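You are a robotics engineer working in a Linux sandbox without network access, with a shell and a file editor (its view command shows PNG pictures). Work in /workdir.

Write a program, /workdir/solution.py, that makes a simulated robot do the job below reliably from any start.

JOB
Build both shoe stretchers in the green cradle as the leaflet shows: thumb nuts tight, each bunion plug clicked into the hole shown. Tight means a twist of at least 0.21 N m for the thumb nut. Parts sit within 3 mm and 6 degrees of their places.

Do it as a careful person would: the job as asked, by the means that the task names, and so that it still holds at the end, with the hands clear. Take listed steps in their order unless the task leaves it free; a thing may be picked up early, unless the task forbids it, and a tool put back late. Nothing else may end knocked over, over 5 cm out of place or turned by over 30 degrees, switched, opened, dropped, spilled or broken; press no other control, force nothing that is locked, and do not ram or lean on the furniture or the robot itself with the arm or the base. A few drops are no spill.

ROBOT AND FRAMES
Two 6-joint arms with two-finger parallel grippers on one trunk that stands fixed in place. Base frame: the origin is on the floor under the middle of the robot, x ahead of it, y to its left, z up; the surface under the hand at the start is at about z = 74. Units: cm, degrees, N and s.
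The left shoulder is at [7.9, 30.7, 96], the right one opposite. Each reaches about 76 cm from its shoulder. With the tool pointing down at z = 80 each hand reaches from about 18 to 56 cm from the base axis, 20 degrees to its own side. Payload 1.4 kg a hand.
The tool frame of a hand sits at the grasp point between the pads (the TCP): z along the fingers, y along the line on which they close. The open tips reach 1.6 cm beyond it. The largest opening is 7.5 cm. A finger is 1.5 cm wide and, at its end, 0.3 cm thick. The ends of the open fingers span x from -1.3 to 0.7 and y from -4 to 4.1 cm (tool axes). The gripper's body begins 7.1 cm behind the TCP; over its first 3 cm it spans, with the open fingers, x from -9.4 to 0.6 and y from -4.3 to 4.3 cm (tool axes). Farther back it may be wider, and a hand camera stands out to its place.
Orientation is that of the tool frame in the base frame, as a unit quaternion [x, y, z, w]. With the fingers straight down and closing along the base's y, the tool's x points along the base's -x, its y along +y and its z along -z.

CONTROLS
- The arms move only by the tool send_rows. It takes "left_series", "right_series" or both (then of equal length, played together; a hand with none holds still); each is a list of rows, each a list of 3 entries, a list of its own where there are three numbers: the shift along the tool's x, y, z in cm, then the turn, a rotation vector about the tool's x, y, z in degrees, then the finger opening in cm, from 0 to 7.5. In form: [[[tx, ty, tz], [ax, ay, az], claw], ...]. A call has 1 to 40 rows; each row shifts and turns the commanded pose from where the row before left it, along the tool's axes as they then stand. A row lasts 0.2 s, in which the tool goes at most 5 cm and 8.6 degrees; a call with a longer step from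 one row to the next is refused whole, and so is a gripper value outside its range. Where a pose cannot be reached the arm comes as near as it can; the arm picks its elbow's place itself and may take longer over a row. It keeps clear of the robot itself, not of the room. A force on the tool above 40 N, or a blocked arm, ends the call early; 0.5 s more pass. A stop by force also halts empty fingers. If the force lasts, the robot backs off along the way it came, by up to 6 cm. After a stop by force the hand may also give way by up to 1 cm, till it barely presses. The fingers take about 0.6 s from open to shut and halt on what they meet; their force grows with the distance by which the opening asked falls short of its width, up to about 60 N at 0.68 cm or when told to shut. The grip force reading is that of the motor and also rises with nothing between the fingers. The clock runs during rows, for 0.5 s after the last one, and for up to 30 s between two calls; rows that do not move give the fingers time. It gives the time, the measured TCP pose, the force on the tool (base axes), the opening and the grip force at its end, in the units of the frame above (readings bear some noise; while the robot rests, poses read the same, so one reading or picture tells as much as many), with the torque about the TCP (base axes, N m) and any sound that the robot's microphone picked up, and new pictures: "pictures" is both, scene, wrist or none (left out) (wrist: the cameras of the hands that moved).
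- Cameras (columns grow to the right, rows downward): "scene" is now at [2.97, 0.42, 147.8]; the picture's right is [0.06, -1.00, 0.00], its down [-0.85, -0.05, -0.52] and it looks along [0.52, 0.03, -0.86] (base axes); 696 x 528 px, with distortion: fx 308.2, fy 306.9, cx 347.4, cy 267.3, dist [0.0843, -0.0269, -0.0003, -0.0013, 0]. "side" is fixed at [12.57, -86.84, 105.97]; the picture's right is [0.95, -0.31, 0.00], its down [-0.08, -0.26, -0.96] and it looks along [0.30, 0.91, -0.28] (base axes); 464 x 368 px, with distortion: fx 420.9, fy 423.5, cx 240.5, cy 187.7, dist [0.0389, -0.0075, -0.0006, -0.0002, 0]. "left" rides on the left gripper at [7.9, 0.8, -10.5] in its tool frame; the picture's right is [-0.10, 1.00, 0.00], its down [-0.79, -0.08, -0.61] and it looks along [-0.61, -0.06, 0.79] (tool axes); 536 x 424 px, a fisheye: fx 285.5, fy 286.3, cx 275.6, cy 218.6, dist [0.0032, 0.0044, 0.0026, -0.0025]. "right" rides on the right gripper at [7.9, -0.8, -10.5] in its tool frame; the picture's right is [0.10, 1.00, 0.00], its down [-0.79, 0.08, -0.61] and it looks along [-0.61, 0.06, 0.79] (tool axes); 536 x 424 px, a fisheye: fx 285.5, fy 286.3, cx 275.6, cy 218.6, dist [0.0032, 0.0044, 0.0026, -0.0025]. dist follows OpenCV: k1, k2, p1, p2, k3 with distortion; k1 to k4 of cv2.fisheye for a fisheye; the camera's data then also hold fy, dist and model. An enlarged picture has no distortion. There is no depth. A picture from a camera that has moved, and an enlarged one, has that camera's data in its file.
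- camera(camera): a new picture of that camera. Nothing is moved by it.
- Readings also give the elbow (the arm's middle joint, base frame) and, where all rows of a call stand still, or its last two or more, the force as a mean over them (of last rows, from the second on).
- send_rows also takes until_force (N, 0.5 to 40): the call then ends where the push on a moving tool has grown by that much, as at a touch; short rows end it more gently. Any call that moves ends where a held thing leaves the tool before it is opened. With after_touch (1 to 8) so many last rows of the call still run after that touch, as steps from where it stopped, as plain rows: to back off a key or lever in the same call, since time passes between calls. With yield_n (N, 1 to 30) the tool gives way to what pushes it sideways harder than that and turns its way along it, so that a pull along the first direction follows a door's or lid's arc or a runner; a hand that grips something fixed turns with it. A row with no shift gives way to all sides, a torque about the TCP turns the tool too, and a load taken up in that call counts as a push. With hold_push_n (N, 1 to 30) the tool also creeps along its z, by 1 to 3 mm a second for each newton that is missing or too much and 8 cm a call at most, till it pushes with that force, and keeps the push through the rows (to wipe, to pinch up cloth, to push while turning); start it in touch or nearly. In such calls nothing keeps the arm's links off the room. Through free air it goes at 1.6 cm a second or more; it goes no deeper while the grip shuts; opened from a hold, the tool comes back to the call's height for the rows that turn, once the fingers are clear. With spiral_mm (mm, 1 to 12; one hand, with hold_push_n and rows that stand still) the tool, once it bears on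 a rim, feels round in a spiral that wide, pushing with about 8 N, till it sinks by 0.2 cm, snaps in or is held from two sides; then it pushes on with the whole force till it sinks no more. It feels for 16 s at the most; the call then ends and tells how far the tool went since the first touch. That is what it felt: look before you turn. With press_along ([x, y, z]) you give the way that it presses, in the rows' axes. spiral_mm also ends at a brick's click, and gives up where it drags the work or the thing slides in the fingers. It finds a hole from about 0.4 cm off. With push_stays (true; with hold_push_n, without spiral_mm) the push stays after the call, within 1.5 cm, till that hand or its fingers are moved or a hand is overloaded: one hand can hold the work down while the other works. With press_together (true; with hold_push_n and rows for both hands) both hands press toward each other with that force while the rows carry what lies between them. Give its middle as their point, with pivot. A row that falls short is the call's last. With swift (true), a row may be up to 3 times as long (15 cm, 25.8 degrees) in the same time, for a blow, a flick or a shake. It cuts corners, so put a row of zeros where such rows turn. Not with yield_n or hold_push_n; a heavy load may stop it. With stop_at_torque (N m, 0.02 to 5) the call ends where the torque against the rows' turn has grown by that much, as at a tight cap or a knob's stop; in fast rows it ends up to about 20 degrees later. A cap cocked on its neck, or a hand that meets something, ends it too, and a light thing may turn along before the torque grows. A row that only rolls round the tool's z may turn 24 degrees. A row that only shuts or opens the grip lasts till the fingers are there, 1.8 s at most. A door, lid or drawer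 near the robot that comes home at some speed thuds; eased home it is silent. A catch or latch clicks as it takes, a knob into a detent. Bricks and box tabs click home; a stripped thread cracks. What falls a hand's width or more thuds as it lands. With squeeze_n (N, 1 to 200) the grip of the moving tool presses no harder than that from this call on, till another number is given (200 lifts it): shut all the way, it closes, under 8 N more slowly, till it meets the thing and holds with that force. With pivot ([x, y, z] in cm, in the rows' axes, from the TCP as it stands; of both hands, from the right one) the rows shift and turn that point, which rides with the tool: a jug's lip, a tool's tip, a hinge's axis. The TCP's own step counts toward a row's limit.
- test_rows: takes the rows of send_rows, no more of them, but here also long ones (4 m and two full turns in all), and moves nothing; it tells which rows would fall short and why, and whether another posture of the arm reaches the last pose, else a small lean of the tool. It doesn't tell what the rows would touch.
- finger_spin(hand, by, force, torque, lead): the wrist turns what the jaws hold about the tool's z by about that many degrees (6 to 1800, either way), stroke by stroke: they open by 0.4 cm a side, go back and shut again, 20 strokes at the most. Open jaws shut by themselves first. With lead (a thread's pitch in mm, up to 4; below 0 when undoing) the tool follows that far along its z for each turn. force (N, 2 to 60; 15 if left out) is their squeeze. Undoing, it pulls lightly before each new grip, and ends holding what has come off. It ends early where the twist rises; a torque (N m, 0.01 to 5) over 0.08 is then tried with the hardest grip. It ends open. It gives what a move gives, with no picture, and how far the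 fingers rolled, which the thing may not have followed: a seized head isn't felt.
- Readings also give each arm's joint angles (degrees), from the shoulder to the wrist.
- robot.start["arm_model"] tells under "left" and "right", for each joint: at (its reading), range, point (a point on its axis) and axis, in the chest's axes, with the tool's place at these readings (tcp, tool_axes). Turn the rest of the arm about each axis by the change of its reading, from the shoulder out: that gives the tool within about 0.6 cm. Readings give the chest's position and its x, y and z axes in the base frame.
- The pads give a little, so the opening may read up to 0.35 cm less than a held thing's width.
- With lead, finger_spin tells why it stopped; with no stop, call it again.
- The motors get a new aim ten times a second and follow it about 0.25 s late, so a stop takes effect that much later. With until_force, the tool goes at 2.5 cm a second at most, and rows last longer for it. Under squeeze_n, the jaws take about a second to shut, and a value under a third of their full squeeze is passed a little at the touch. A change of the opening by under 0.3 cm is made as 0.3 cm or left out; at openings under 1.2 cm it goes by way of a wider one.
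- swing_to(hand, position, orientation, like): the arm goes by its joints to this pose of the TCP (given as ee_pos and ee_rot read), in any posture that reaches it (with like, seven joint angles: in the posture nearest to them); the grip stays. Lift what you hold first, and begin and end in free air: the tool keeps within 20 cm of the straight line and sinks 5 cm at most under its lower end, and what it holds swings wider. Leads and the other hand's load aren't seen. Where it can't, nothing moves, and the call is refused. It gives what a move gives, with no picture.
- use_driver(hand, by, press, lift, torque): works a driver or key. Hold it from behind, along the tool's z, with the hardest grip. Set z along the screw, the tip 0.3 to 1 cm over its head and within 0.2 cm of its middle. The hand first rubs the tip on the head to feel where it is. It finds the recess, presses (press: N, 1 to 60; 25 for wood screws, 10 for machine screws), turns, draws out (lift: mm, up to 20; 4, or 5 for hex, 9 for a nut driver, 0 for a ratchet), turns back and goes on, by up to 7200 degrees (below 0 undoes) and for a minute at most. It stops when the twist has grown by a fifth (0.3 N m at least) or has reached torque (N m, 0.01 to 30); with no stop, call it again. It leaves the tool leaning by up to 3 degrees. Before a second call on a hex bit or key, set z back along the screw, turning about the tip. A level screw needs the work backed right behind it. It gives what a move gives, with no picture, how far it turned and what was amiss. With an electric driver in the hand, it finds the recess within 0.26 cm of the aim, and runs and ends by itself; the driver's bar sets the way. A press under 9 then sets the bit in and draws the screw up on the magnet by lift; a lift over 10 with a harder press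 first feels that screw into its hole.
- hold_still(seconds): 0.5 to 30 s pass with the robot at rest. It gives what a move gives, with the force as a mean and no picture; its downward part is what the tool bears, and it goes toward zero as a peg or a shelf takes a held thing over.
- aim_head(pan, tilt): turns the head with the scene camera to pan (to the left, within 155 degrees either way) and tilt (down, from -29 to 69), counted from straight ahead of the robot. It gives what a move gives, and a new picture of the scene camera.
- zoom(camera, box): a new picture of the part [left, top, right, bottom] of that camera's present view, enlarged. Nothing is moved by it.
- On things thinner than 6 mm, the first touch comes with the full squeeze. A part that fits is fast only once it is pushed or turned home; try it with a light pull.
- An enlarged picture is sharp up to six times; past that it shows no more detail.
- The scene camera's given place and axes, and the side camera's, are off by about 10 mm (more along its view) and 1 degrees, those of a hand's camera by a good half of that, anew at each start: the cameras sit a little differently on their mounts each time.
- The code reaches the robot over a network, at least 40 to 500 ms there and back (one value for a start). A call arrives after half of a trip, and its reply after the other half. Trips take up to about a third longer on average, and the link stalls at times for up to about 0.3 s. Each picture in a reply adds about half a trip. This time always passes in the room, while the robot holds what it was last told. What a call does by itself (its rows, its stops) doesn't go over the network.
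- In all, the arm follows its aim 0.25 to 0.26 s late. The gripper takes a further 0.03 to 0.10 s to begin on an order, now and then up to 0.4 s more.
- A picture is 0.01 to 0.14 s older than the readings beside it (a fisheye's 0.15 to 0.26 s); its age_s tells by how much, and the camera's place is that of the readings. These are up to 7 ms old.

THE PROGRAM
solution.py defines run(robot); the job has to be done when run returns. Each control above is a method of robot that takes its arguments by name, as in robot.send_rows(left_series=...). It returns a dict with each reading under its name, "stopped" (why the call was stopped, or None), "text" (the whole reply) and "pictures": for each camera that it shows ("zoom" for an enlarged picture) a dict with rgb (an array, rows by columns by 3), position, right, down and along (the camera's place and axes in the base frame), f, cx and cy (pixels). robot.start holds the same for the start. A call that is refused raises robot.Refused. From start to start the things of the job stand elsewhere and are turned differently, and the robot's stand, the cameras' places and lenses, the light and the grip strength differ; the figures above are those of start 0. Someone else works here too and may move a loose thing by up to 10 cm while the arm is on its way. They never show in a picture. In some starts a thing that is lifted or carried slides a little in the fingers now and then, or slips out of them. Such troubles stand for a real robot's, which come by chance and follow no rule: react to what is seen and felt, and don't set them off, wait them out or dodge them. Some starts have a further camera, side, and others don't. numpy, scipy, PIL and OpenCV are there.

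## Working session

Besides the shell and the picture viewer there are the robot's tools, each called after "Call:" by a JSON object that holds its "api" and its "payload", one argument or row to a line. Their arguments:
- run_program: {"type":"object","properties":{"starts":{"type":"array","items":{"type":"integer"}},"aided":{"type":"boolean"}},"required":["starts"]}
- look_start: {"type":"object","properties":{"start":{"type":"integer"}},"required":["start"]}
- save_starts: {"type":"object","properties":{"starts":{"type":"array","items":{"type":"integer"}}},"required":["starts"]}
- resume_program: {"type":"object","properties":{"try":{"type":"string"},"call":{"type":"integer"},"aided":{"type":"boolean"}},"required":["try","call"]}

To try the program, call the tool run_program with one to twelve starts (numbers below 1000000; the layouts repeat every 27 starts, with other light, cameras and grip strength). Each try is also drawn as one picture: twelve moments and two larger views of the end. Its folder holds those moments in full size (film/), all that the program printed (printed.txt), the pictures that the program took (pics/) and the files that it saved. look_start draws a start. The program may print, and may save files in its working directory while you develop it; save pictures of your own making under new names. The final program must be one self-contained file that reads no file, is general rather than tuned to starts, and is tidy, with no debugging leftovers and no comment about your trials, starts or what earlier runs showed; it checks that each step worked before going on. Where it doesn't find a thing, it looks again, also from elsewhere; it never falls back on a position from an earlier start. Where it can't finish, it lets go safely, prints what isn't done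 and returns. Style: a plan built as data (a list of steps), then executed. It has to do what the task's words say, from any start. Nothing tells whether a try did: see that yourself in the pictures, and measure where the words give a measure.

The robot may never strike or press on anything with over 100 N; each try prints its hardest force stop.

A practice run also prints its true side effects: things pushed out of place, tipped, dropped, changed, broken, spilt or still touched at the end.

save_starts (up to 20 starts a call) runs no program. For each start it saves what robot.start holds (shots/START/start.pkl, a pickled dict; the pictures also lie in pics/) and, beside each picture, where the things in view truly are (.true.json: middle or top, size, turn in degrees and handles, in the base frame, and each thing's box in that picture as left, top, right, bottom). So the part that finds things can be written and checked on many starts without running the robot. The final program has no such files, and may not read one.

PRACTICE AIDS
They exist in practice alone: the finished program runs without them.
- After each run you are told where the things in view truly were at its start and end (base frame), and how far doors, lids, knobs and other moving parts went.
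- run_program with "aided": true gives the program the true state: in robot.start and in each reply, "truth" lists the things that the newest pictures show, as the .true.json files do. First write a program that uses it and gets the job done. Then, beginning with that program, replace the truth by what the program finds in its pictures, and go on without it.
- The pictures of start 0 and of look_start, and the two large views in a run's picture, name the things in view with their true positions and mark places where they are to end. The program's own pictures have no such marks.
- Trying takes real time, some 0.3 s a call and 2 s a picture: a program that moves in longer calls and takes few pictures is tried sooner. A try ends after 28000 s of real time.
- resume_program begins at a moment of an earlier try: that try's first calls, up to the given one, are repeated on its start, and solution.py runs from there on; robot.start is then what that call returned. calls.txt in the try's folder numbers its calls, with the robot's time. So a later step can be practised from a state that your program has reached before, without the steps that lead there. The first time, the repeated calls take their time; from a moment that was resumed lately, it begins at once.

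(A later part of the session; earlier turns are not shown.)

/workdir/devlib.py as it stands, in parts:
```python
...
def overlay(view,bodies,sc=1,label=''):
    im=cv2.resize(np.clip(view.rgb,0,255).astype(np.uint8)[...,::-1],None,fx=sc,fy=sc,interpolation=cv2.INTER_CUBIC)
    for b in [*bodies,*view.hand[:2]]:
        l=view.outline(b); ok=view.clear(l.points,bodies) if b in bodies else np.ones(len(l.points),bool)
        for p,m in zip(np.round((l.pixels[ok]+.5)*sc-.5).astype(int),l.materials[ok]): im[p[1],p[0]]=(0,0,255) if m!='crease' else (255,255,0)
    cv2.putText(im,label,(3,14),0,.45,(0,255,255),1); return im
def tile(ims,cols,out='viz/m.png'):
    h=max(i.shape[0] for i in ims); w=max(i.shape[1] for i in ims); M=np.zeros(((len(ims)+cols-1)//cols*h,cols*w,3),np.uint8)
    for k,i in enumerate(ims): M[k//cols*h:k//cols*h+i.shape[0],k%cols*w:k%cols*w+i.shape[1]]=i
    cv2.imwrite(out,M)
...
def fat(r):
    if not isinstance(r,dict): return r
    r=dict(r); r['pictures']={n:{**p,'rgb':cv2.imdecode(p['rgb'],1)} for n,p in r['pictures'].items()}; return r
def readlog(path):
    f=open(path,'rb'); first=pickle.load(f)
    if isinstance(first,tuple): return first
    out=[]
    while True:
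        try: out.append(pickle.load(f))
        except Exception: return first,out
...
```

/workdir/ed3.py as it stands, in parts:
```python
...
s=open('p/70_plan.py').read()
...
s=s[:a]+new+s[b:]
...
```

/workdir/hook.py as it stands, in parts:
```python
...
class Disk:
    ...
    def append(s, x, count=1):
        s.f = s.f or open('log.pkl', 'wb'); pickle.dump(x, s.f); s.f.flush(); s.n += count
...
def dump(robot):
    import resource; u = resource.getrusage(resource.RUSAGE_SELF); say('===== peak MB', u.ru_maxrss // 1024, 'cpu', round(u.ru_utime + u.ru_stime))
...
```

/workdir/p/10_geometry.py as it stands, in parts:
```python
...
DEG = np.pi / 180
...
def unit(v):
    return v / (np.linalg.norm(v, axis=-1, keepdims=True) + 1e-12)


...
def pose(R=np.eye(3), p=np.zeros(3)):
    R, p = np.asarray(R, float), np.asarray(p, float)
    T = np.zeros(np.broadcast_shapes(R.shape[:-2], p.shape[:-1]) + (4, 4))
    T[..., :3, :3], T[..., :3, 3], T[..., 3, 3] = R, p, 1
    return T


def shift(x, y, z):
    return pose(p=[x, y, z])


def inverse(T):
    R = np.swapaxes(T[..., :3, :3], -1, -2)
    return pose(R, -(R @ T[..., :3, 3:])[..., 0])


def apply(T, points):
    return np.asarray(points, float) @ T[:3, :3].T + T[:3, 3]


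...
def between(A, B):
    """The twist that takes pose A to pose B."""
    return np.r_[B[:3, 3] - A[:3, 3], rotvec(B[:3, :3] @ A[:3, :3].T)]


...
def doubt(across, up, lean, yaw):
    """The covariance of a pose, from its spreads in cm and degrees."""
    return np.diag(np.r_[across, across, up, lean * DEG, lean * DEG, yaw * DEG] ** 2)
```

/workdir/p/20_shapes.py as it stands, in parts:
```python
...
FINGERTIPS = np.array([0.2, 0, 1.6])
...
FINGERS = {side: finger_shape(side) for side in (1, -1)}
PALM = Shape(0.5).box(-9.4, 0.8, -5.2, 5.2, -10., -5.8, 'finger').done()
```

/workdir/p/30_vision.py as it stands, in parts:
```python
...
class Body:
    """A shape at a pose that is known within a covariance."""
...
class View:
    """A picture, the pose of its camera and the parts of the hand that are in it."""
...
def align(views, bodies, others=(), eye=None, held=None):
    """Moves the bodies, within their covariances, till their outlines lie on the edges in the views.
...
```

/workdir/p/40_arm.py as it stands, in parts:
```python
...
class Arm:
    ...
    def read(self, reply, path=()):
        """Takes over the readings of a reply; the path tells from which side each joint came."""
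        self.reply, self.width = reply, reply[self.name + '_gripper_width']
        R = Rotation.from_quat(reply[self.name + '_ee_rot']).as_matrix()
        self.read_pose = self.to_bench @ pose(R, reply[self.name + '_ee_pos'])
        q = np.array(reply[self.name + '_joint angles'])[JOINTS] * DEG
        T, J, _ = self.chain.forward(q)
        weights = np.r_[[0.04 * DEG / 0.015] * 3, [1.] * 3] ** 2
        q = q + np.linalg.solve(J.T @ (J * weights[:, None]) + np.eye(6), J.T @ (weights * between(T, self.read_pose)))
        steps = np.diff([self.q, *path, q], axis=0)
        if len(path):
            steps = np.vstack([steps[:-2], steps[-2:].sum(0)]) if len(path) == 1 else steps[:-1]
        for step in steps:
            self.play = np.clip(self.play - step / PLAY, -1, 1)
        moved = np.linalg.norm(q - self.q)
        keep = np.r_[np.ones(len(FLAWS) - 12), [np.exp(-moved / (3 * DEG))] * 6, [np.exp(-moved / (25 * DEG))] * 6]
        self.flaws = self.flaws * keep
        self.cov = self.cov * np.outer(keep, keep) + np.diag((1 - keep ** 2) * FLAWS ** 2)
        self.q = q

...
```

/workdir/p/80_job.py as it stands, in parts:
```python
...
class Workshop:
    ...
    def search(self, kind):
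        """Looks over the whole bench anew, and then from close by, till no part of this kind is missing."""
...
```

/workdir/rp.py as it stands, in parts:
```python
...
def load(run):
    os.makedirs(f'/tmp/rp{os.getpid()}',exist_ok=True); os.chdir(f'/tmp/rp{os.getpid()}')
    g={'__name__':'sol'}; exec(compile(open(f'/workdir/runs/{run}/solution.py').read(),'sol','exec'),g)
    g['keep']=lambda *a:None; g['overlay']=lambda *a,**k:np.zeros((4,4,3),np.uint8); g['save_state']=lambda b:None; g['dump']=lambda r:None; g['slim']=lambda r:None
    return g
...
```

```bash
cd /workdir && sed -n 1,75p runs/045_start18/dev.txt | cut -c1-200; grep -h lengthen runs/04[35]_*/dev.txt | awk '{printf "%s %s; ", $4, $5}'; cat show.py
```

```text
[10]   look l corr [-0.37 -1.39  2.53 -3.92  1.92  0.23] b 0.67/970 
[13]   look l corr [-2.76  0.31 -1.17 -0.56  0.85 -0.08] b 0.75/798 
[16]   look l corr [ 0.99 -0.44 -0.08  0.37 -0.67  0.07] b 0.61/473 
[21]   look r corr [-0.9  -0.87 -1.38 -2.19  3.21 -0.71] b 0.70/1287 
[24]   look r corr [-0.21 -0.7   0.01  0.   -0.74  0.06] b 0.76/867 
[27]   look r corr [-0.12  0.08 -0.27  0.04 -0.04 -0.23] b 0.70/864 
[30]   look r corr [-0.42 -0.28 -0.14 -0.44 -0.52  0.11] b 0.72/766 
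[32]   look r corr [ 0.05  0.04  0.05  0.04 -0.09 -0.03] b 0.72/802 
[33]   SINK 1.86 -> None [-0.22 -0.11 -1.53 -0.39  1.1   0.2 ] [-5.0, -2.3, 3.1]
[34]   look r corr [ 0.04 -0.03 -0.01 -0.1  -0.09 -0.  ] b 0.72/824 
[34] NOTE lengthen right -0.2
[40]   look l corr [ 0.44  0.24 -0.11  0.44 -0.22 -0.13] b 0.66/1106 
[42]   look l corr [-0.05  0.12  0.06  0.02  0.1   0.19] b 0.65/1058 
[43]   SINK 2.57 -> None [-0.08 -0.24 -0.2   1.1   0.09 -0.11] [-8.8, 2.6, 13.1]
[44]   look l corr [ 0.07  0.15  0.21  0.12 -0.13  0.11] b 0.65/1058 
[44] NOTE lengthen left 0.7
[45] survey 192 s; origin [49.   14.   74.87]
[45]    spindle        [-0.47 18.46  3.19] tilt   0.0 yaw   -0.1 m 0.55 n 76
[45]    right beech to [ 7.72 26.6   1.72] tilt   0.2 yaw   -0.1 m 0.00 n 0
[45]    left beech toe [ 7.64 34.31  1.8 ] tilt   0.0 yaw   -0.2 m 0.00 n 0
[45]    left cedar toe [  7.59 -26.65   1.86] tilt   0.4 yaw   -0.3 m 0.43 n 45
[45]    right cedar to [  7.63 -34.34   1.8 ] tilt   0.1 yaw   -0.1 m 0.69 n 32
[45]    cedar heel blo [ -8.58 -31.4    1.4 ] tilt   0.0 yaw  104.7 m 0.00 n 0
[45]    spindle        [ -0.54 -18.49   3.2 ] tilt   0.1 yaw    0.3 m 0.64 n 146
[45]    small bunion p [-6.97 43.63  0.8 ] tilt  90.1 yaw  168.9 m 0.00 n 0
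[45]    small bunion p [-14.77  36.29   0.8 ] tilt  89.9 yaw  138.1 m 0.00 n 0
[45]    thumb nut      [ 5.47 44.87  0.17] tilt  51.7 yaw   89.2 m 0.00 n 0
[45]    large bunion p [-3.51 35.07  1.18] tilt 160.2 yaw  -92.6 m 0.00 n 0
[45]    beech heel blo [-16.66  27.77   1.4 ] tilt   0.0 yaw    5.5 m 0.00 n 0
[45]    small bunion p [-14.65 -32.47   0.8 ] tilt  90.1 yaw   60.7 m 0.00 n 0
[45]    small bunion p [-19.34 -33.56  -0.07] tilt  90.1 yaw  107.7 m 0.00 n 0
[45]    thumb nut      [-14.17 -38.55   0.9 ] tilt   0.0 yaw   27.1 m 0.00 n 0
[45]    large bunion p [-17.44 -28.4    0.97] tilt  38.9 yaw  -90.0 m 0.00 n 0
[45]    large bunion p [ 17.91 -39.31   0.96] tilt   0.2 yaw  -35.0 m 0.69 n 16
[45] ===== beech spindle clock 123.2
[45] pick spindle        [-0.47 18.46  3.19] tilt   0.0 yaw   -0.1 m 0.55 n 76 left final price 0.1 lean 10 10 mid [-1.   0.   1.4] aside 0.0
[48]   look l corr [-0.09 -0.02  0.04 -0.07  0.26 -0.04] b 0.69/796 
[50]   look l corr [-0.04 -0.07 -0.05  0.03  0.09 -0.17] b 0.70/728 
[52]   look l corr [ 0.02 -0.04  0.08  0.03 -0.06 -0.07] b 0.71/694 
[54]   look l corr [ 0.   -0.    0.02  0.   -0.01  0.01] b 0.71/695 
[56]   look l corr [ 0.    0.    0.01  0.   -0.    0.  ] b 0.71/695 
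[58]   look l corr [ 0.   -0.    0.01  0.   -0.    0.  ] b 0.71/694 
[60]   look l corr [ 0.01 -0.    0.02 -0.   -0.02  0.  ] b 0.71/696 
[61] NOTE TROUBLE Trouble the hand does not get to the spindle | pick < bring < do < attempt
[68] ===== beech spindle clock 155.6
[68] pick spindle        [-0.55 18.46  3.12] tilt   0.8 yaw   -0.8 m 0.50 n 429 left final price 0.3 lean 15 15 mid [-1.   0.   1.4] aside 0.0
[71]   look l corr [ 0.   -0.05  0.04 -0.05  0.06 -0.07] b 0.70/740 
[73]   look l corr [-0.01  0.06 -0.02  0.05 -0.03  0.03] b 0.70/692 
[75]   look l corr [ 0.01  0.07  0.03 -0.02 -0.1   0.03] b 0.70/643 
[77]   look l corr [ 0.01 -0.02  0.04  0.1  -0.06 -0.05] b 0.70/640 
[79]   look l corr [ 0.03 -0.    0.03  0.04 -0.06 -0.01] b 0.69/641 
[81]   look l corr [-0.01 -0.   -0.01  0.01  0.01  0.  ] b 0.69/641 
[83]   look l corr [-0.01 -0.   -0.    0.01  0.01  0.  ] b 0.70/641 
[84] NOTE TROUBLE Trouble the hand does not get to the spindle | pick < bring < do < attempt
[91] ===== beech spindle clock 189.4
[91] pick spindle        [-0.55 18.5   3.13] tilt   0.5 yaw   -0.6 m 0.46 n 443 left final price 0.3 lean 5 5 mid [-1.   0.   1.4] aside 0.0
[94]   look l corr [-0.01 -0.09  0.01 -0.08  0.08 -0.05] b 0.70/878 
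[96]   look l corr [-0.05  0.07 -0.07 -0.01  0.16  0.03] b 0.70/754 
[98]   look l corr [ 0.    0.04  0.04  0.05 -0.03  0.02] b 0.69/708 
[100]   look l corr [ 0.    0.03  0.01  0.09 -0.    0.01] b 0.69/706 
[102]   look l corr [ 0.    0.01 -0.    0.02 -0.   -0.  ] b 0.70/705 
[104]   look l corr [-0.    0.01 -0.    0.02  0.    0.01] b 0.70/706 
[106]   look l corr [-0.    0.01 -0.    0.01  0.   -0.01] b 0.70/707 
[107] NOTE TROUBLE Trouble the hand does not get to the spindle | pick < bring < do < attempt
[114] ===== beech spindle clock 222.6
[114] pick spindle        [-0.55 18.57  3.12] tilt   0.7 yaw    0.2 m 0.50 n 421 left final price 0.5 lean 20 20 mid [-1.   0.   1.4] aside 0.0
[117]   look l corr [-0.07 -0.13 -0.09  0.02  0.15 -0.18] b 0.70/713 
[119]   look l corr [ 0.02  0.08 -0.02 -0.09 -0.14  0.09] b 0.69/653 
[121]   look l corr [ 0.04  0.02  0.04  0.08 -0.18  0.06] b 0.69/602 
[123]   look l corr [ 0.01 -0.03 -0.01 -0.02 -0.06  0.01] b 0.69/605 
[125]   look l corr [ 0.02 -0.05  0.02 -0.   -0.02 -0.01] b 0.69/605 
[127]   look l corr [ 0.02 -0.04  0.02 -0.1  -0.04 -0.04] b 0.70/600 
[129]   look l corr [ 0.   -0.    0.01 -0.02 -0.01 -0.01] b 0.70/599 
[130] NOTE TROUBLE Trouble the hand does not get to the spindle | pick < bring < do < attempt
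[137] ===== beech spindle clock 256.9
right 0.47; left 0.45; right 0.41; left 0.45; right 0.49; left 0.49; right 0.42; left 0.14; right 0.39; left 0.15; right -0.12; left 0.17; right 0.38; left 0.44; right 0.12; left 0.45; right 0.52; left 0.41; right 0.11; left 0.1; right 0.44; left 0.46; right 0.39; left 0.43; right 0.49; left 0.47; right -0.2; left 0.44; right -0.2; left 0.7; right 0.49; left 0.18; right 0.49; left 0.17; right 0.7; left 0.44; right 0.5; left 0.44; right 0.47; left 0.13; right 0.45; left 0.17; right 0.44; left 0.14; right 0.2; left 0.1; right 0.52; left 0.38; import sys,cv2,numpy as np
# show.py RUN n1 n2 ... [crop x0,y0,x1,y1] 
run=sys.argv[1]; ns=[a for a in sys.argv[2:] if ',' not in a and not a.startswith('c')]; crop=[a for a in sys.argv[2:] if ',' in a]
cols=[int(a[1:]) for a in sys.argv[2:] if a.startswith('c')]; cols=cols[0] if cols else 2
ims=[]
for n in ns:
    im=cv2.imread(f'/workdir/runs/{run}/v/{n.zfill(4+n.endswith("x"))}.jpg')
    if crop:
        x0,y0,x1,y1=map(int,crop[0].split(',')); im=im[y0:y1,x0:x1]; s=min(1500/cols/im.shape[1],3); im=cv2.resize(im,None,fx=s,fy=s,interpolation=cv2.INTER_CUBIC); cv2.putText(im,n,(3,14),0,.5,(0,255,255),1)
    ims.append(im)
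h=max(i.shape[0] for i in ims); w=max(i.shape[1] for i in ims); M=np.zeros(((len(ims)+cols-1)//cols*h,cols*w,3),np.uint8)
for k,i in enumerate(ims): M[k//cols*h:k//cols*h+i.shape[0],k%cols*w:k%cols*w+i.shape[1]]=i
cv2.imwrite('/workdir/viz/m.png',M)
```

```bash
cd /workdir && python3 show.py 045_start18 10 13 16 44 21 34 c3 && python3 -c "
import cv2; m=cv2.imread('viz/m.png'); cv2.imwrite('viz/m.png',cv2.resize(m,None,fx=.8,fy=.8,interpolation=cv2.INTER_AREA))"
```

```text
(no output)
```

View /workdir/viz/m.png

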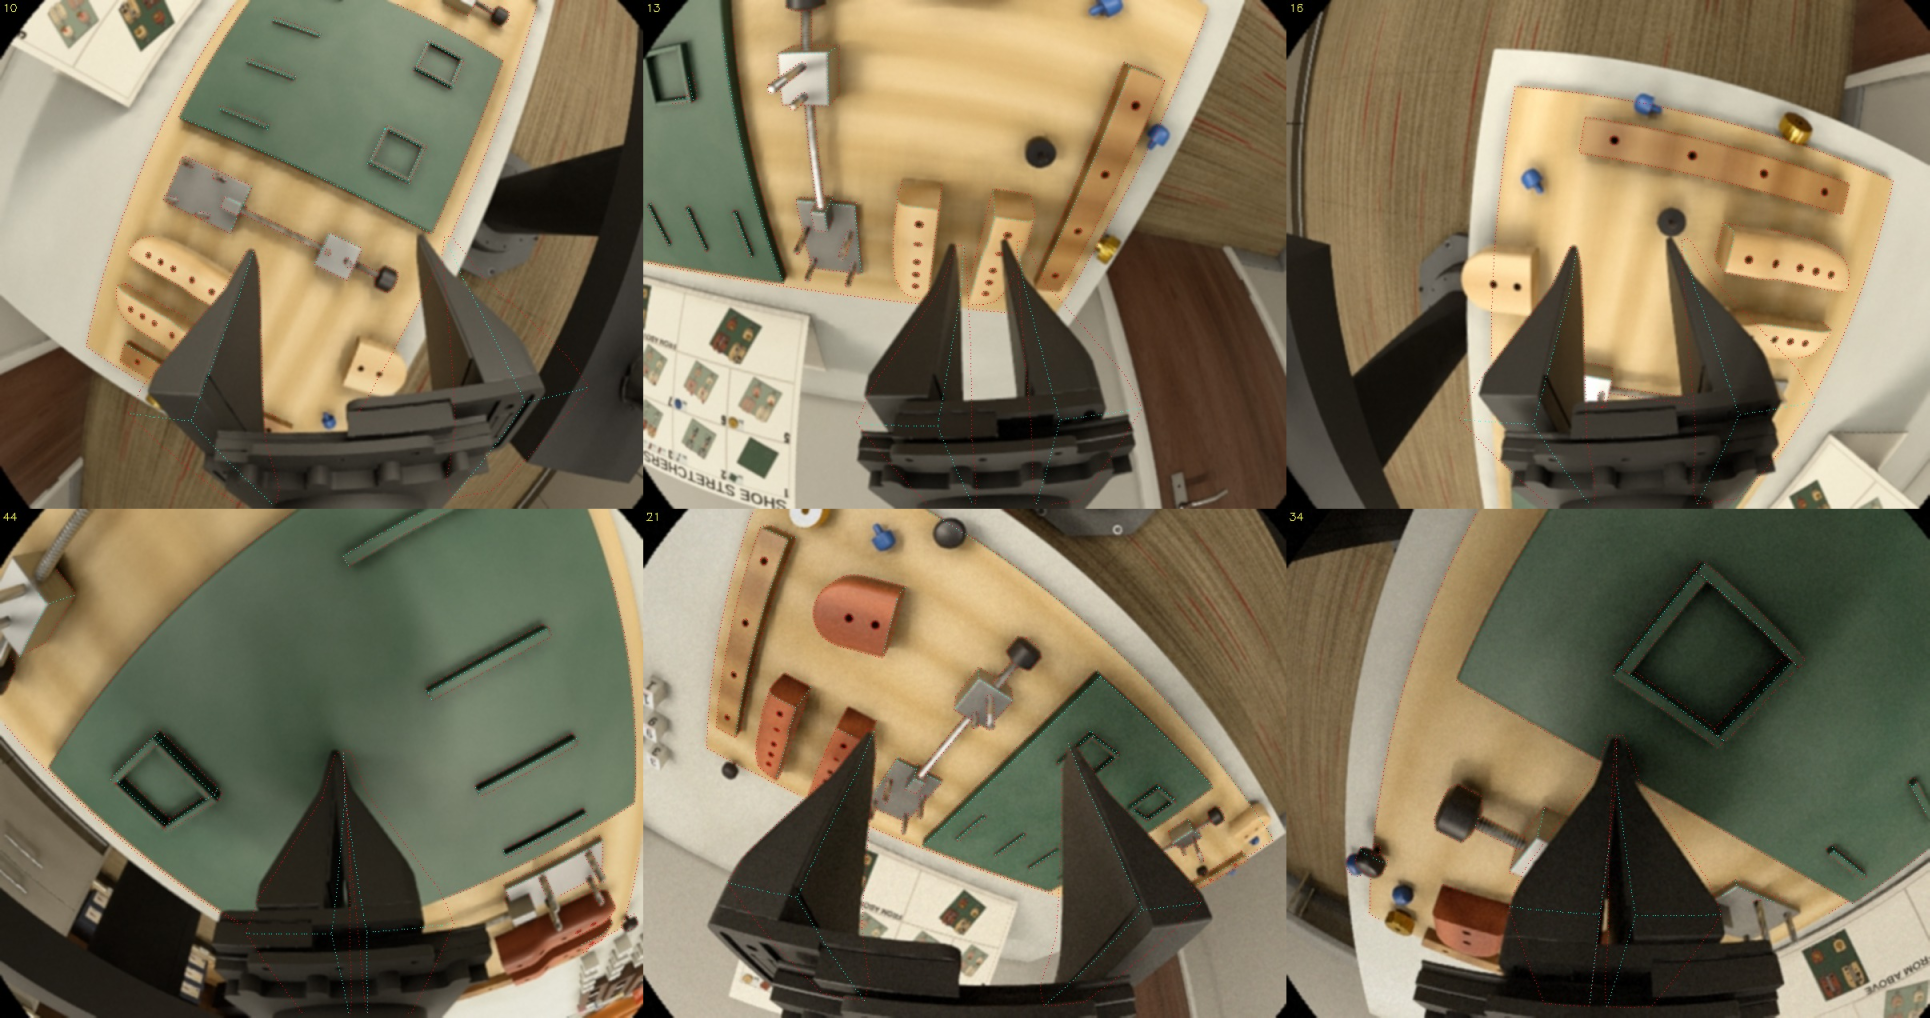

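```bash
cd /workdir && cat > m1.py <<'EOF'
from devlib import *
import re
D={}
for path in sorted(glob.glob('runs/04[35]_start*/log.pkl')+glob.glob('runs/039_start*/log.pkl')):
    key=path.split('/')[1]
    try: st,L=readlog(path)
    except Exception as e: print(key,e); continue
    txt=open(path.replace('log.pkl','dev.txt')).read()
    ln=dict(re.findall(r'lengthen (\w+) (\S+)',txt))
    if not ln: continue
    end=int(re.search(r'\[(\d+)\] survey',txt)[1])
    for name in ('left','right'):
        R=Rotation.from_quat(st[name+'_ee_rot']).as_matrix(); cam=inverse(pose(R,st[name+'_ee_pos']))@View(fat(st)['pictures'][name]).T
        views=[(st[name+'_gripper_width'],st['pictures'][name],0)]; w=7.5
        for i,(n,k,r) in enumerate(L[:end]):
            if isinstance(r,dict):
                w=r.get(name+'_gripper_width',w)
                if n=='camera' and k['camera']==name: views.append((w,r['pictures'][name],i+1))
        D[key,name]=dict(cam=cam,views=views,lengthen=float(ln[name]))
    del L
pickle.dump(D,open('fingers.pkl','wb'))
for k,d in D.items(): print(k,[(round(w,2),i) for w,_,i in d['views']],d['lengthen'])
EOF
python3 m1.py | cut -c1-170 | tail -30
```

```text
('043_start5', 'left') [(7.5, 0), (7.5, 10), (1.96, 14), (3.96, 17), (0.0, 41), (0.0, 43), (0.0, 45)] 0.1
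('043_start5', 'right') [(7.5, 0), (7.5, 22), (2.04, 25), (4.05, 28), (0.0, 31), (0.0, 33), (0.0, 35)] 0.11
('043_start7', 'left') [(7.49, 0), (7.49, 10), (2.01, 13), (4.03, 16), (0.0, 40), (0.0, 42), (0.0, 44)] 0.46
('043_start7', 'right') [(7.49, 0), (7.49, 21), (1.95, 24), (3.96, 27), (0.0, 30), (0.0, 32), (0.0, 34)] 0.44
('043_start8', 'left') [(7.5, 0), (7.5, 10), (2.04, 13), (3.96, 16), (0.0, 41), (0.0, 43), (0.0, 45)] 0.43
('043_start8', 'right') [(7.5, 0), (7.5, 21), (1.96, 24), (3.96, 27), (0.0, 31), (0.0, 33), (0.0, 35)] 0.39
('045_start10', 'left') [(7.49, 0), (7.49, 10), (2.05, 13), (3.95, 16), (0.0, 40), (0.0, 42), (0.0, 44)] 0.47
('045_start10', 'right') [(7.49, 0), (7.49, 21), (2.03, 24), (4.03, 27), (0.0, 30), (0.0, 32), (0.0, 34)] 0.49
('045_start17', 'left') [(7.5, 0), (7.5, 10), (2.0, 13), (4.0, 16), (0.0, 40), (0.0, 42), (0.0, 44)] 0.44
('045_start17', 'right') [(7.5, 0), (7.5, 21), (2.0, 24), (4.0, 27), (0.0, 30), (0.0, 32), (0.0, 34)] -0.2
('045_start18', 'left') [(7.5, 0), (7.5, 10), (2.04, 13), (4.04, 16), (0.0, 40), (0.0, 42), (0.0, 44)] 0.7
('045_start18', 'right') [(7.5, 0), (7.5, 21), (2.04, 24), (4.04, 27), (0.0, 30), (0.0, 32), (0.0, 34)] -0.2
('045_start19', 'left') [(7.5, 0), (7.5, 10), (2.05, 13), (3.95, 16), (0.0, 40), (0.0, 42), (0.0, 44)] 0.18
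('045_start19', 'right') [(7.5, 0), (7.5, 21), (1.97, 24), (3.97, 27), (0.0, 30), (0.0, 32), (0.0, 34)] 0.49
('045_start20', 'left') [(7.5, 0), (7.5, 10), (1.99, 13), (3.99, 16), (0.0, 40), (0.0, 42), (0.0, 44)] 0.17
('045_start20', 'right') [(7.5, 0), (7.5, 21), (1.97, 24), (3.97, 27), (0.0, 30), (0.0, 32), (0.0, 34)] 0.49
('045_start21', 'left') [(7.5, 0), (7.5, 10), (2.01, 13), (3.99, 16), (0.0, 40), (0.0, 42), (0.0, 44)] 0.44
('045_start21', 'right') [(7.5, 0), (7.5, 21), (2.04, 24), (4.02, 27), (0.0, 30), (0.0, 32), (0.0, 34)] 0.7
('045_start22', 'left') [(7.51, 0), (7.51, 10), (2.0, 13), (4.0, 16), (0.0, 41), (0.0, 43), (0.0, 45)] 0.44
('045_start22', 'right') [(7.51, 0), (7.51, 21), (2.0, 24), (4.0, 27), (0.0, 31), (0.0, 33), (0.0, 35)] 0.5
('045_start23', 'left') [(7.49, 0), (7.49, 10), (2.0, 13), (4.0, 16), (0.0, 40), (0.0, 42), (0.0, 44)] 0.13
('045_start23', 'right') [(7.49, 0), (7.49, 21), (1.95, 24), (3.95, 27), (0.0, 30), (0.0, 32), (0.0, 34)] 0.47
('045_start24', 'left') [(7.49, 0), (7.49, 10), (2.03, 13), (4.03, 16), (0.0, 40), (0.0, 42), (0.0, 44)] 0.17
('045_start24', 'right') [(7.49, 0), (7.49, 21), (2.03, 24), (4.03, 27), (0.0, 30), (0.0, 32), (0.0, 34)] 0.45
('045_start25', 'left') [(7.5, 0), (7.5, 10), (2.0, 13), (4.0, 17), (0.0, 41), (0.0, 43), (0.0, 45)] 0.14
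('045_start25', 'right') [(7.5, 0), (7.5, 22), (2.02, 25), (4.03, 28), (0.0, 31), (0.0, 33), (0.0, 35)] 0.44
('045_start26', 'left') [(7.5, 0), (7.5, 10), (1.97, 13), (3.98, 16), (0.0, 41), (0.0, 43), (0.0, 45)] 0.1
('045_start26', 'right') [(7.5, 0), (7.5, 21), (2.02, 24), (4.02, 27), (0.0, 31), (0.0, 33), (0.0, 35)] 0.2
('045_start4', 'left') [(7.5, 0), (7.5, 10), (2.0, 13), (4.0, 16), (0.0, 41), (0.0, 43), (0.0, 45)] 0.38
('045_start4', 'right') [(7.5, 0), (7.5, 21), (2.0, 24), (4.0, 27), (0.0, 31), (0.0, 33), (0.0, 35)] 0.52
```

```bash
cd /workdir && cat > m2.py <<'EOF'
from devlib import *
D=pickle.load(open('fingers.pkl','rb'))
def mkview(p): return View({**p,'rgb':cv2.imdecode(p['rgb'],1)})
def fingers(w): return [Body(shape, shift(0, side*w/2, 0)) for side, shape in FINGERS.items()]
def tw(t): return np.r_[t[:3],t[3:]/DEG]
def old(d):
    mount,cov=np.eye(4),doubt(.45,.45,.5,.5); ms=[]
    for w,p,_ in d['views'][1:4]:
        v=mkview(p); v.T=inverse(mount)@d['cam']; eye=Body(None,v.T,cov); F=fingers(w); align([v],F,eye=eye)
        mount,cov=d['cam']@inverse(eye.T),eye.cov+doubt(.03,.03,.05,.05); ms.append(np.mean([f.match for f in F]))
    return eye.T,ms
if __name__=='__main__':
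  for k,d in D.items():
    T,ms=old(d); print(k[0][:3],k[0][9:].rjust(2),k[1][0],tw(between(d['cam'],T)),np.array(ms),d['lengthen'])
EOF
python3 m2.py
```

```text
039  0 l [-0.37 -0.14  0.6  -0.53 -0.16  0.31] [0.38 0.5  0.41] 0.44
039  0 r [-0.3  -0.46  0.73 -0.64  0.48  0.2 ] [0.43 0.45 0.4 ] 0.16
039 13 l [-0.07  0.43 -0.16  0.03  0.25 -0.29] [0.51 0.47 0.42] 0.5
039 13 r [-1.25  0.1   0.99 -0.04 -0.15 -0.24] [0.43 0.48 0.43] 0.51
039 14 l [-0.54  0.33  0.38 -0.25 -0.18 -0.54] [0.38 0.42 0.38] 0.17
039 14 r [-0.57  0.16  0.44 -0.12  0.11 -0.9 ] [0.45 0.38 0.37] 0.45
039 16 l [-0.04  0.28  0.12  0.04  0.69 -0.09] [0.5  0.48 0.43] 0.44
039 16 r [-0.11 -0.49 -0.18 -0.67  0.03 -1.  ] [0.42 0.5  0.45] 0.49
043  0 l [-0.41 -0.13  0.6  -0.51  0.1   0.41] [0.38 0.5  0.4 ] 0.45
043  0 r [-0.47 -0.44  1.01 -0.46  0.81  0.  ] [0.43 0.49 0.41] 0.47
043  1 l [ 0.34  0.03  0.51 -0.56 -0.09 -0.34] [0.52 0.5  0.41] 0.45
043  1 r [-0.4   0.32  1.3  -0.33  0.09 -0.22] [0.45 0.52 0.4 ] 0.41
043 10 l [ 0.71  0.47 -0.44  0.73  0.84  0.25] [0.41 0.49 0.45] 0.49
043 10 r [-1.27  0.26  0.71 -0.04  0.01 -0.13] [0.43 0.38 0.42] 0.49
043 11 l [-0.67  0.31  0.82 -0.14  0.17  0.47] [0.39 0.45 0.37] 0.14
043 11 r [ 0.52 -0.06  0.35 -0.    0.36 -0.06] [0.53 0.52 0.4 ] 0.42
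043 14 l [-0.54  0.34  0.38 -0.24 -0.19 -0.5 ] [0.37 0.43 0.38] 0.15
043 14 r [-0.58  0.15  0.45 -0.18  0.09 -0.88] [0.45 0.37 0.47] 0.39
043 15 l [ 0.14 -0.11  0.94 -0.05  0.42 -0.38] [0.45 0.42 0.45] 0.17
043 15 r [-0.26 -0.3   0.95  0.16  0.02  0.33] [0.32 0.38 0.39] -0.12
043  2 l [-0.7  -0.21 -0.07 -0.01  0.46 -0.07] [0.41 0.47 0.41] 0.44
043  2 r [-1.03  0.16  0.67  0.21  0.21 -0.44] [0.5  0.49 0.49] 0.38
043  4 l [ 0.08 -0.02  0.39  0.38  0.78  0.32] [0.5  0.47 0.41] 0.41
043  4 r [ 0.57 -0.05  0.75  0.36  0.5  -0.05] [0.43 0.52 0.45] 0.52
043  5 l [-0.58  0.13  0.61  0.04 -0.31 -0.06] [0.36 0.39 0.39] 0.1
043  5 r [-0.44  0.94  0.78  0.03  0.14 -0.05] [0.44 0.36 0.41] 0.11
043  7 l [-0.46  0.73  0.25  0.74 -0.11  0.51] [0.39 0.42 0.36] 0.46
043  7 r [ 0.19  0.01 -0.29 -0.5  -0.72 -0.13] [0.46 0.51 0.39] 0.44
043  8 l [0.2  0.51 0.02 0.39 0.41 0.11] [0.4  0.41 0.39] 0.43
043  8 r [ 0.17  0.05  0.68  0.01  0.34 -0.7 ] [0.53 0.51 0.43] 0.39
045 10 l [ 0.71  0.46 -0.46  0.7   0.87  0.25] [0.41 0.49 0.45] 0.47
045 10 r [-1.28  0.27  0.69  0.05  0.1  -0.17] [0.44 0.39 0.42] 0.49
045 17 l [-0.06  0.43  0.51  0.37  0.42 -0.14] [0.5  0.47 0.4 ] 0.44
045 17 r [-0.62 -0.41  1.41  0.1   1.02 -0.78] [0.55 0.55 0.43] -0.2
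045 18 l [ 1.83 -0.01 -1.07  0.24  0.02  0.09] [0.43 0.51 0.47] 0.7
045 18 r [-0.19  0.13  1.06 -0.55 -0.64  0.23] [0.38 0.37 0.39] -0.2
045 19 l [-0.2   0.67  0.68  0.52  0.05 -0.04] [0.43 0.4  0.42] 0.18
045 19 r [-0.24  0.01 -0.57  0.16 -0.17 -0.34] [0.43 0.37 0.36] 0.49
045 20 l [-0.47 -0.69  1.23 -0.45  0.21 -0.03] [0.5  0.52 0.43] 0.17
045 20 r [ 0.64  0.44 -0.3  -0.24  0.24 -0.87] [0.48 0.51 0.48] 0.49
045 21 l [ 0.86  0.47  0.18 -0.15  0.19 -0.43] [0.44 0.39 0.44] 0.44
045 21 r [-0.05 -0.66  0.17 -0.38  0.6   0.32] [0.32 0.43 0.42] 0.7
045 22 l [-0.94  0.23  0.74  0.19  0.76  0.57] [0.46 0.45 0.37] 0.44
045 22 r [ 0.63  0.44 -0.18 -0.63 -0.12 -0.46] [0.49 0.53 0.45] 0.5
045 23 l [-0.52  0.3   0.42 -0.02  0.43  0.28] [0.39 0.44 0.42] 0.13
045 23 r [-0.3  -0.2   0.27 -0.05  0.91 -0.58] [0.47 0.44 0.36] 0.47
045 24 l [-0.22  0.24  0.47 -0.37  0.16  0.11] [0.38 0.44 0.4 ] 0.17
045 24 r [ 0.5   0.67  0.48  0.29 -0.05 -0.26] [0.51 0.53 0.43] 0.45
045 25 l [-0.2   0.02  0.41  0.03 -0.2  -0.04] [0.4  0.42 0.38] 0.14
045 25 r [-0.19 -0.48  0.63  0.01  0.56 -0.49] [0.47 0.4  0.4 ] 0.44
045 26 l [-0.27 -0.29  0.5   0.41  0.14  0.17] [0.39 0.42 0.41] 0.1
045 26 r [-0.57 -0.06  0.52 -0.22  0.08 -0.19] [0.42 0.41 0.41] 0.2
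045  4 l [ 0.08 -0.02  0.38  0.4   0.81  0.34] [0.5  0.47 0.41] 0.38
045  4 r [ 0.7  -0.04  0.5   0.22  0.4   0.15] [0.43 0.47 0.4 ] 0.52
```

```bash
cd /workdir && cat > m3.py <<'EOF'
from m2 import *
ims=[]
for key in [('045_start22','right'),('045_start23','left')]:
    d=D[key]; T,ms=old(d)
    for w,p,_ in [d['views'][1],d['views'][2]]:
        v=mkview(p); v.T=T; v.rgb=255*(v.rgb/255)**0.6
        ims.append(overlay(v,fingers(w),2.6,str(key))[440:1100,260:1220])
tile(ims,2)
EOF
python3 m3.py
```

```text
(no output)
```

View /workdir/viz/m.png

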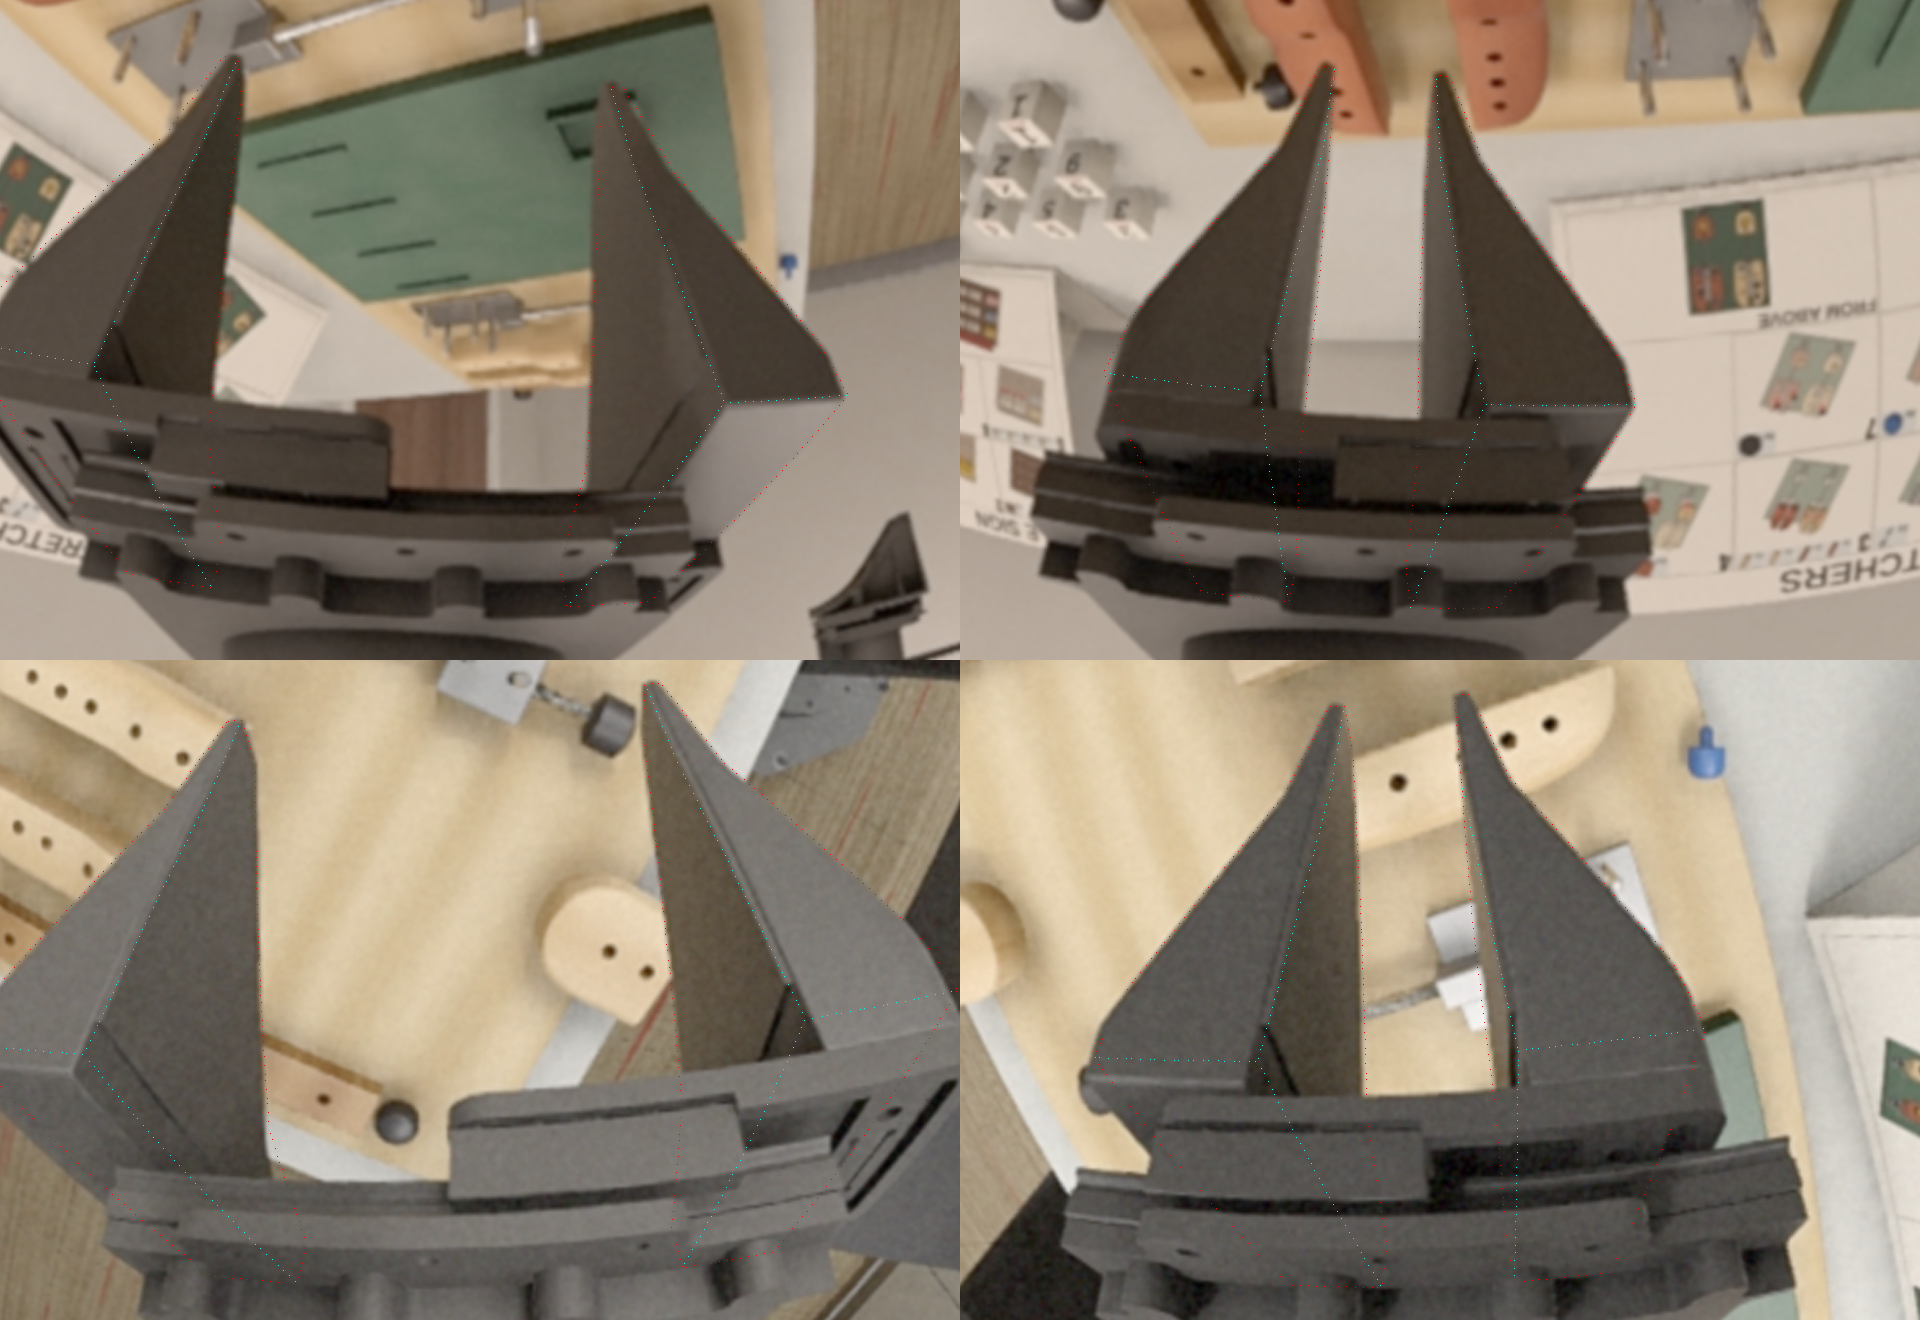

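```bash
cd /workdir && cat > m4.py <<'EOF'
from m2 import *
def implied(d,T):
    To,_=old(d); s=FINGERTIPS-To[:3,3]; true=apply(inverse(To),FINGERTIPS+s*d['lengthen']/s[2]); new=apply(inverse(T),FINGERTIPS)
    return (np.linalg.norm(true)-np.linalg.norm(new))*unit(s)[2]
def fit(d,idx,n=10,palm=False):
    V=[(w,mkview(p)) for w,p,_ in [d['views'][i] for i in idx]]; cam=d['cam']; out=[]
    def run(T,cov,spread):
        ms=[]
        for w,v in V:
            v.T=T; v.hand=[]; eye=Body(None,T,cov) if cov is not None else None; F=fingers(w); align([v],F,[Body(PALM,shift(0,0,-.15))]*palm,eye=eye)
            if eye: T,cov=eye.T,eye.cov+spread
            ms.append(np.mean([f.match for f in F]))
        return T,np.mean(ms)
    for k in np.linspace(-1.5,1.5,n):
        T=shift(*(k*cam[:3,2]))@cam
        T,m=run(T,doubt(.4,.4,.5,.5),doubt(.06,.06,.1,.1))
        T,m=run(T,doubt(.06,.06,.1,.1),doubt(.02,.02,.03,.03))
        out.append((m,T))
    return sorted(out,key=lambda o:-o[0])
if __name__=='__main__':
  for k,d in list(D.items())[int(sys.argv[1])::2]:
    t=time.time(); out=fit(d,(1,2,3),9,int(sys.argv[2])); m,T=out[0]
    near=[np.linalg.norm(between(T,U)[:3])<.15 for _,U in out]; other=[mm for (mm,_),x in zip(out,near) if not x]
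    print(k[0][:3],k[0][9:].rjust(2),k[1][0],tw(between(d['cam'],T)),f'm {m:.2f} x{sum(near)} next {max(other,default=0):.2f} old {d["lengthen"]} implied {implied(d,T):.2f} {time.time()-t:.1f}s',flush=True)
EOF
python3 m4.py 0 0 > /tmp/a.txt & python3 m4.py 1 0 > /tmp/b.txt; wait; cat /tmp/a.txt /tmp/b.txt
```

```text
039  0 l [-0.4  -0.14  0.6  -0.35  0.04  0.19] m 0.43 x5 next 0.42 old 0.44 implied 0.44 4.9s
039 13 l [-0.07  0.43 -0.16  0.08  0.27 -0.32] m 0.47 x9 next 0.00 old 0.5 implied 0.50 4.4s
039 14 l [-0.65  0.36  0.65 -0.36 -0.2  -0.2 ] m 0.42 x3 next 0.40 old 0.17 implied 0.41 4.5s
039 16 l [-0.04  0.28  0.12  0.09  0.71 -0.11] m 0.47 x9 next 0.00 old 0.44 implied 0.44 3.9s
043  0 l [-0.39 -0.13  0.62 -0.3  -0.07  0.18] m 0.43 x4 next 0.41 old 0.45 implied 0.46 4.0s
043  1 l [ 0.35  0.04  0.49 -0.52 -0.07 -0.34] m 0.48 x7 next 0.45 old 0.45 implied 0.44 3.9s
043 10 l [ 0.71  0.48 -0.45  0.81  0.86  0.28] m 0.45 x8 next 0.23 old 0.49 implied 0.48 3.8s
043 11 l [-0.85  0.35  1.1  -0.2   0.57  0.85] m 0.41 x2 next 0.40 old 0.14 implied 0.33 4.3s
043 14 l [-0.66  0.36  0.65 -0.26 -0.13 -0.26] m 0.41 x1 next 0.39 old 0.15 implied 0.39 4.4s
043 15 l [ 0.15 -0.1   0.96 -0.01  0.34 -0.38] m 0.44 x8 next 0.21 old 0.17 implied 0.18 4.2s
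043  2 l [-0.69 -0.22 -0.05  0.06  0.4  -0.16] m 0.43 x9 next 0.00 old 0.44 implied 0.46 3.8s
043  4 l [ 0.09 -0.    0.39  0.47  0.77  0.36] m 0.46 x8 next 0.43 old 0.41 implied 0.41 3.9s
043  5 l [-0.75  0.13  0.87 -0.06  0.08  0.11] m 0.39 x2 next 0.38 old 0.1 implied 0.35 4.1s
043  7 l [-0.59  0.73  0.54  0.57 -0.04  0.8 ] m 0.41 x3 next 0.39 old 0.46 implied 0.70 5.0s
043  8 l [0.1  0.5  0.25 0.3  0.45 0.25] m 0.43 x8 next 0.40 old 0.43 implied 0.43 4.6s
045 10 l [ 0.71  0.48 -0.46  0.79  0.88  0.31] m 0.45 x7 next 0.42 old 0.47 implied 0.46 4.2s
045 17 l [-0.07  0.43  0.5   0.44  0.49 -0.15] m 0.46 x9 next 0.00 old 0.44 implied 0.44 3.7s
045 18 l [ 1.83 -0.01 -1.09  0.15  0.06  0.18] m 0.47 x4 next 0.21 old 0.7 implied 0.71 3.4s
045 19 l [-0.3   0.66  0.98  0.34 -0.02  0.2 ] m 0.43 x4 next 0.42 old 0.18 implied 0.45 3.3s
045 20 l [-0.47 -0.68  1.23 -0.41  0.22 -0.01] m 0.48 x5 next 0.45 old 0.17 implied 0.17 3.3s
045 21 l [ 0.85  0.46  0.17 -0.15  0.31 -0.49] m 0.42 x9 next 0.00 old 0.44 implied 0.44 3.0s
045 22 l [-0.95  0.27  0.74  0.37  0.87  0.7 ] m 0.43 x4 next 0.40 old 0.44 implied 0.44 3.5s
045 23 l [-0.64  0.33  0.71 -0.07  0.51  0.6 ] m 0.44 x3 next 0.42 old 0.13 implied 0.39 3.3s
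045 24 l [-0.32  0.24  0.75 -0.47  0.09  0.24] m 0.43 x5 next 0.40 old 0.17 implied 0.40 3.6s
045 25 l [-0.31  0.02  0.7  -0.08 -0.22  0.16] m 0.42 x3 next 0.40 old 0.14 implied 0.38 4.2s
045 26 l [-0.43 -0.28  0.82  0.26  0.36  0.4 ] m 0.42 x1 next 0.41 old 0.1 implied 0.39 4.3s
045  4 l [0.09 0.01 0.39 0.49 0.75 0.4 ] m 0.46 x9 next 0.00 old 0.38 implied 0.38 4.1s
039  0 r [-0.48 -0.46  1.02 -0.62  0.91 -0.01] m 0.45 x6 next 0.43 old 0.16 implied 0.43 4.7s
039 13 r [-1.25  0.09  1.   -0.12 -0.18 -0.26] m 0.45 x5 next 0.42 old 0.51 implied 0.63 4.8s
039 14 r [-0.55  0.17  0.45 -0.1  -0.05 -0.86] m 0.40 x8 next 0.37 old 0.45 implied 0.38 4.6s
039 16 r [-0.11 -0.51 -0.19 -0.75  0.06 -1.06] m 0.46 x9 next 0.00 old 0.49 implied 0.49 4.0s
043  0 r [-0.49 -0.46  1.01 -0.58  0.94 -0.05] m 0.45 x7 next 0.43 old 0.47 implied 0.48 4.0s
043  1 r [-0.4   0.32  1.31 -0.4   0.07 -0.2 ] m 0.45 x6 next 0.43 old 0.41 implied 0.41 4.0s
043 10 r [-1.26  0.27  0.71 -0.08 -0.02 -0.06] m 0.41 x6 next 0.19 old 0.49 implied 0.49 3.9s
043 11 r [ 0.52 -0.07  0.35 -0.05  0.39 -0.08] m 0.48 x9 next 0.00 old 0.42 implied 0.42 4.3s
043 14 r [-0.56  0.14  0.45 -0.22  0.02 -0.88] m 0.43 x8 next 0.22 old 0.39 implied 0.39 4.4s
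043 15 r [-0.45 -0.37  1.45 -0.51 -0.11 -0.05] m 0.40 x1 next 0.40 old -0.12 implied 0.19 4.5s
043  2 r [-0.99  0.16  0.72 -0.02 -0.16 -0.2 ] m 0.50 x7 next 0.23 old 0.38 implied 0.40 4.0s
043  4 r [ 0.56 -0.04  0.74  0.31  0.57  0.02] m 0.47 x8 next 0.44 old 0.52 implied 0.52 3.8s
043  5 r [-0.44  0.96  0.78  0.02  0.12  0.05] m 0.41 x5 next 0.39 old 0.11 implied 0.11 4.3s
043  7 r [ 0.2   0.   -0.31 -0.56 -0.74 -0.07] m 0.46 x9 next 0.00 old 0.44 implied 0.44 4.9s
043  8 r [ 0.17  0.03  0.67 -0.01  0.34 -0.77] m 0.49 x8 next 0.45 old 0.39 implied 0.38 4.3s
045 10 r [-1.26  0.28  0.71 -0.04 -0.05 -0.05] m 0.42 x6 next 0.21 old 0.49 implied 0.49 4.2s
045 17 r [-0.63 -0.43  1.39  0.12  1.15 -0.91] m 0.51 x5 next 0.47 old -0.2 implied -0.20 3.6s
045 18 r [-0.63  0.27  1.5  -0.14  1.15  0.71] m 0.43 x3 next 0.41 old -0.2 implied 0.31 3.2s
045 19 r [-0.24  0.01 -0.58  0.17 -0.17 -0.35] m 0.39 x7 next 0.19 old 0.49 implied 0.48 3.1s
045 20 r [ 0.63  0.43 -0.32 -0.27  0.32 -0.87] m 0.49 x7 next 0.20 old 0.49 implied 0.48 3.2s
045 21 r [ 0.08 -0.69 -0.01 -0.39  0.37  0.34] m 0.41 x4 next 0.39 old 0.7 implied 0.44 3.1s
045 22 r [ 0.64  0.44 -0.18 -0.7  -0.15 -0.43] m 0.49 x8 next 0.48 old 0.5 implied 0.50 3.2s
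045 23 r [-0.3  -0.21  0.26 -0.1   0.94 -0.59] m 0.42 x8 next 0.40 old 0.47 implied 0.46 3.2s
045 24 r [ 0.5   0.68  0.48  0.28 -0.11 -0.21] m 0.49 x7 next 0.46 old 0.45 implied 0.45 3.6s
045 25 r [-0.21 -0.49  0.62 -0.06  0.67 -0.51] m 0.42 x7 next 0.40 old 0.44 implied 0.44 4.1s
045 26 r [-0.74 -0.13  0.83 -0.19  0.32 -0.69] m 0.45 x4 next 0.42 old 0.2 implied 0.20 4.2s
045  4 r [ 0.57 -0.04  0.75  0.31  0.54  0.  ] m 0.47 x7 next 0.44 old 0.52 implied 0.52 4.2s
```

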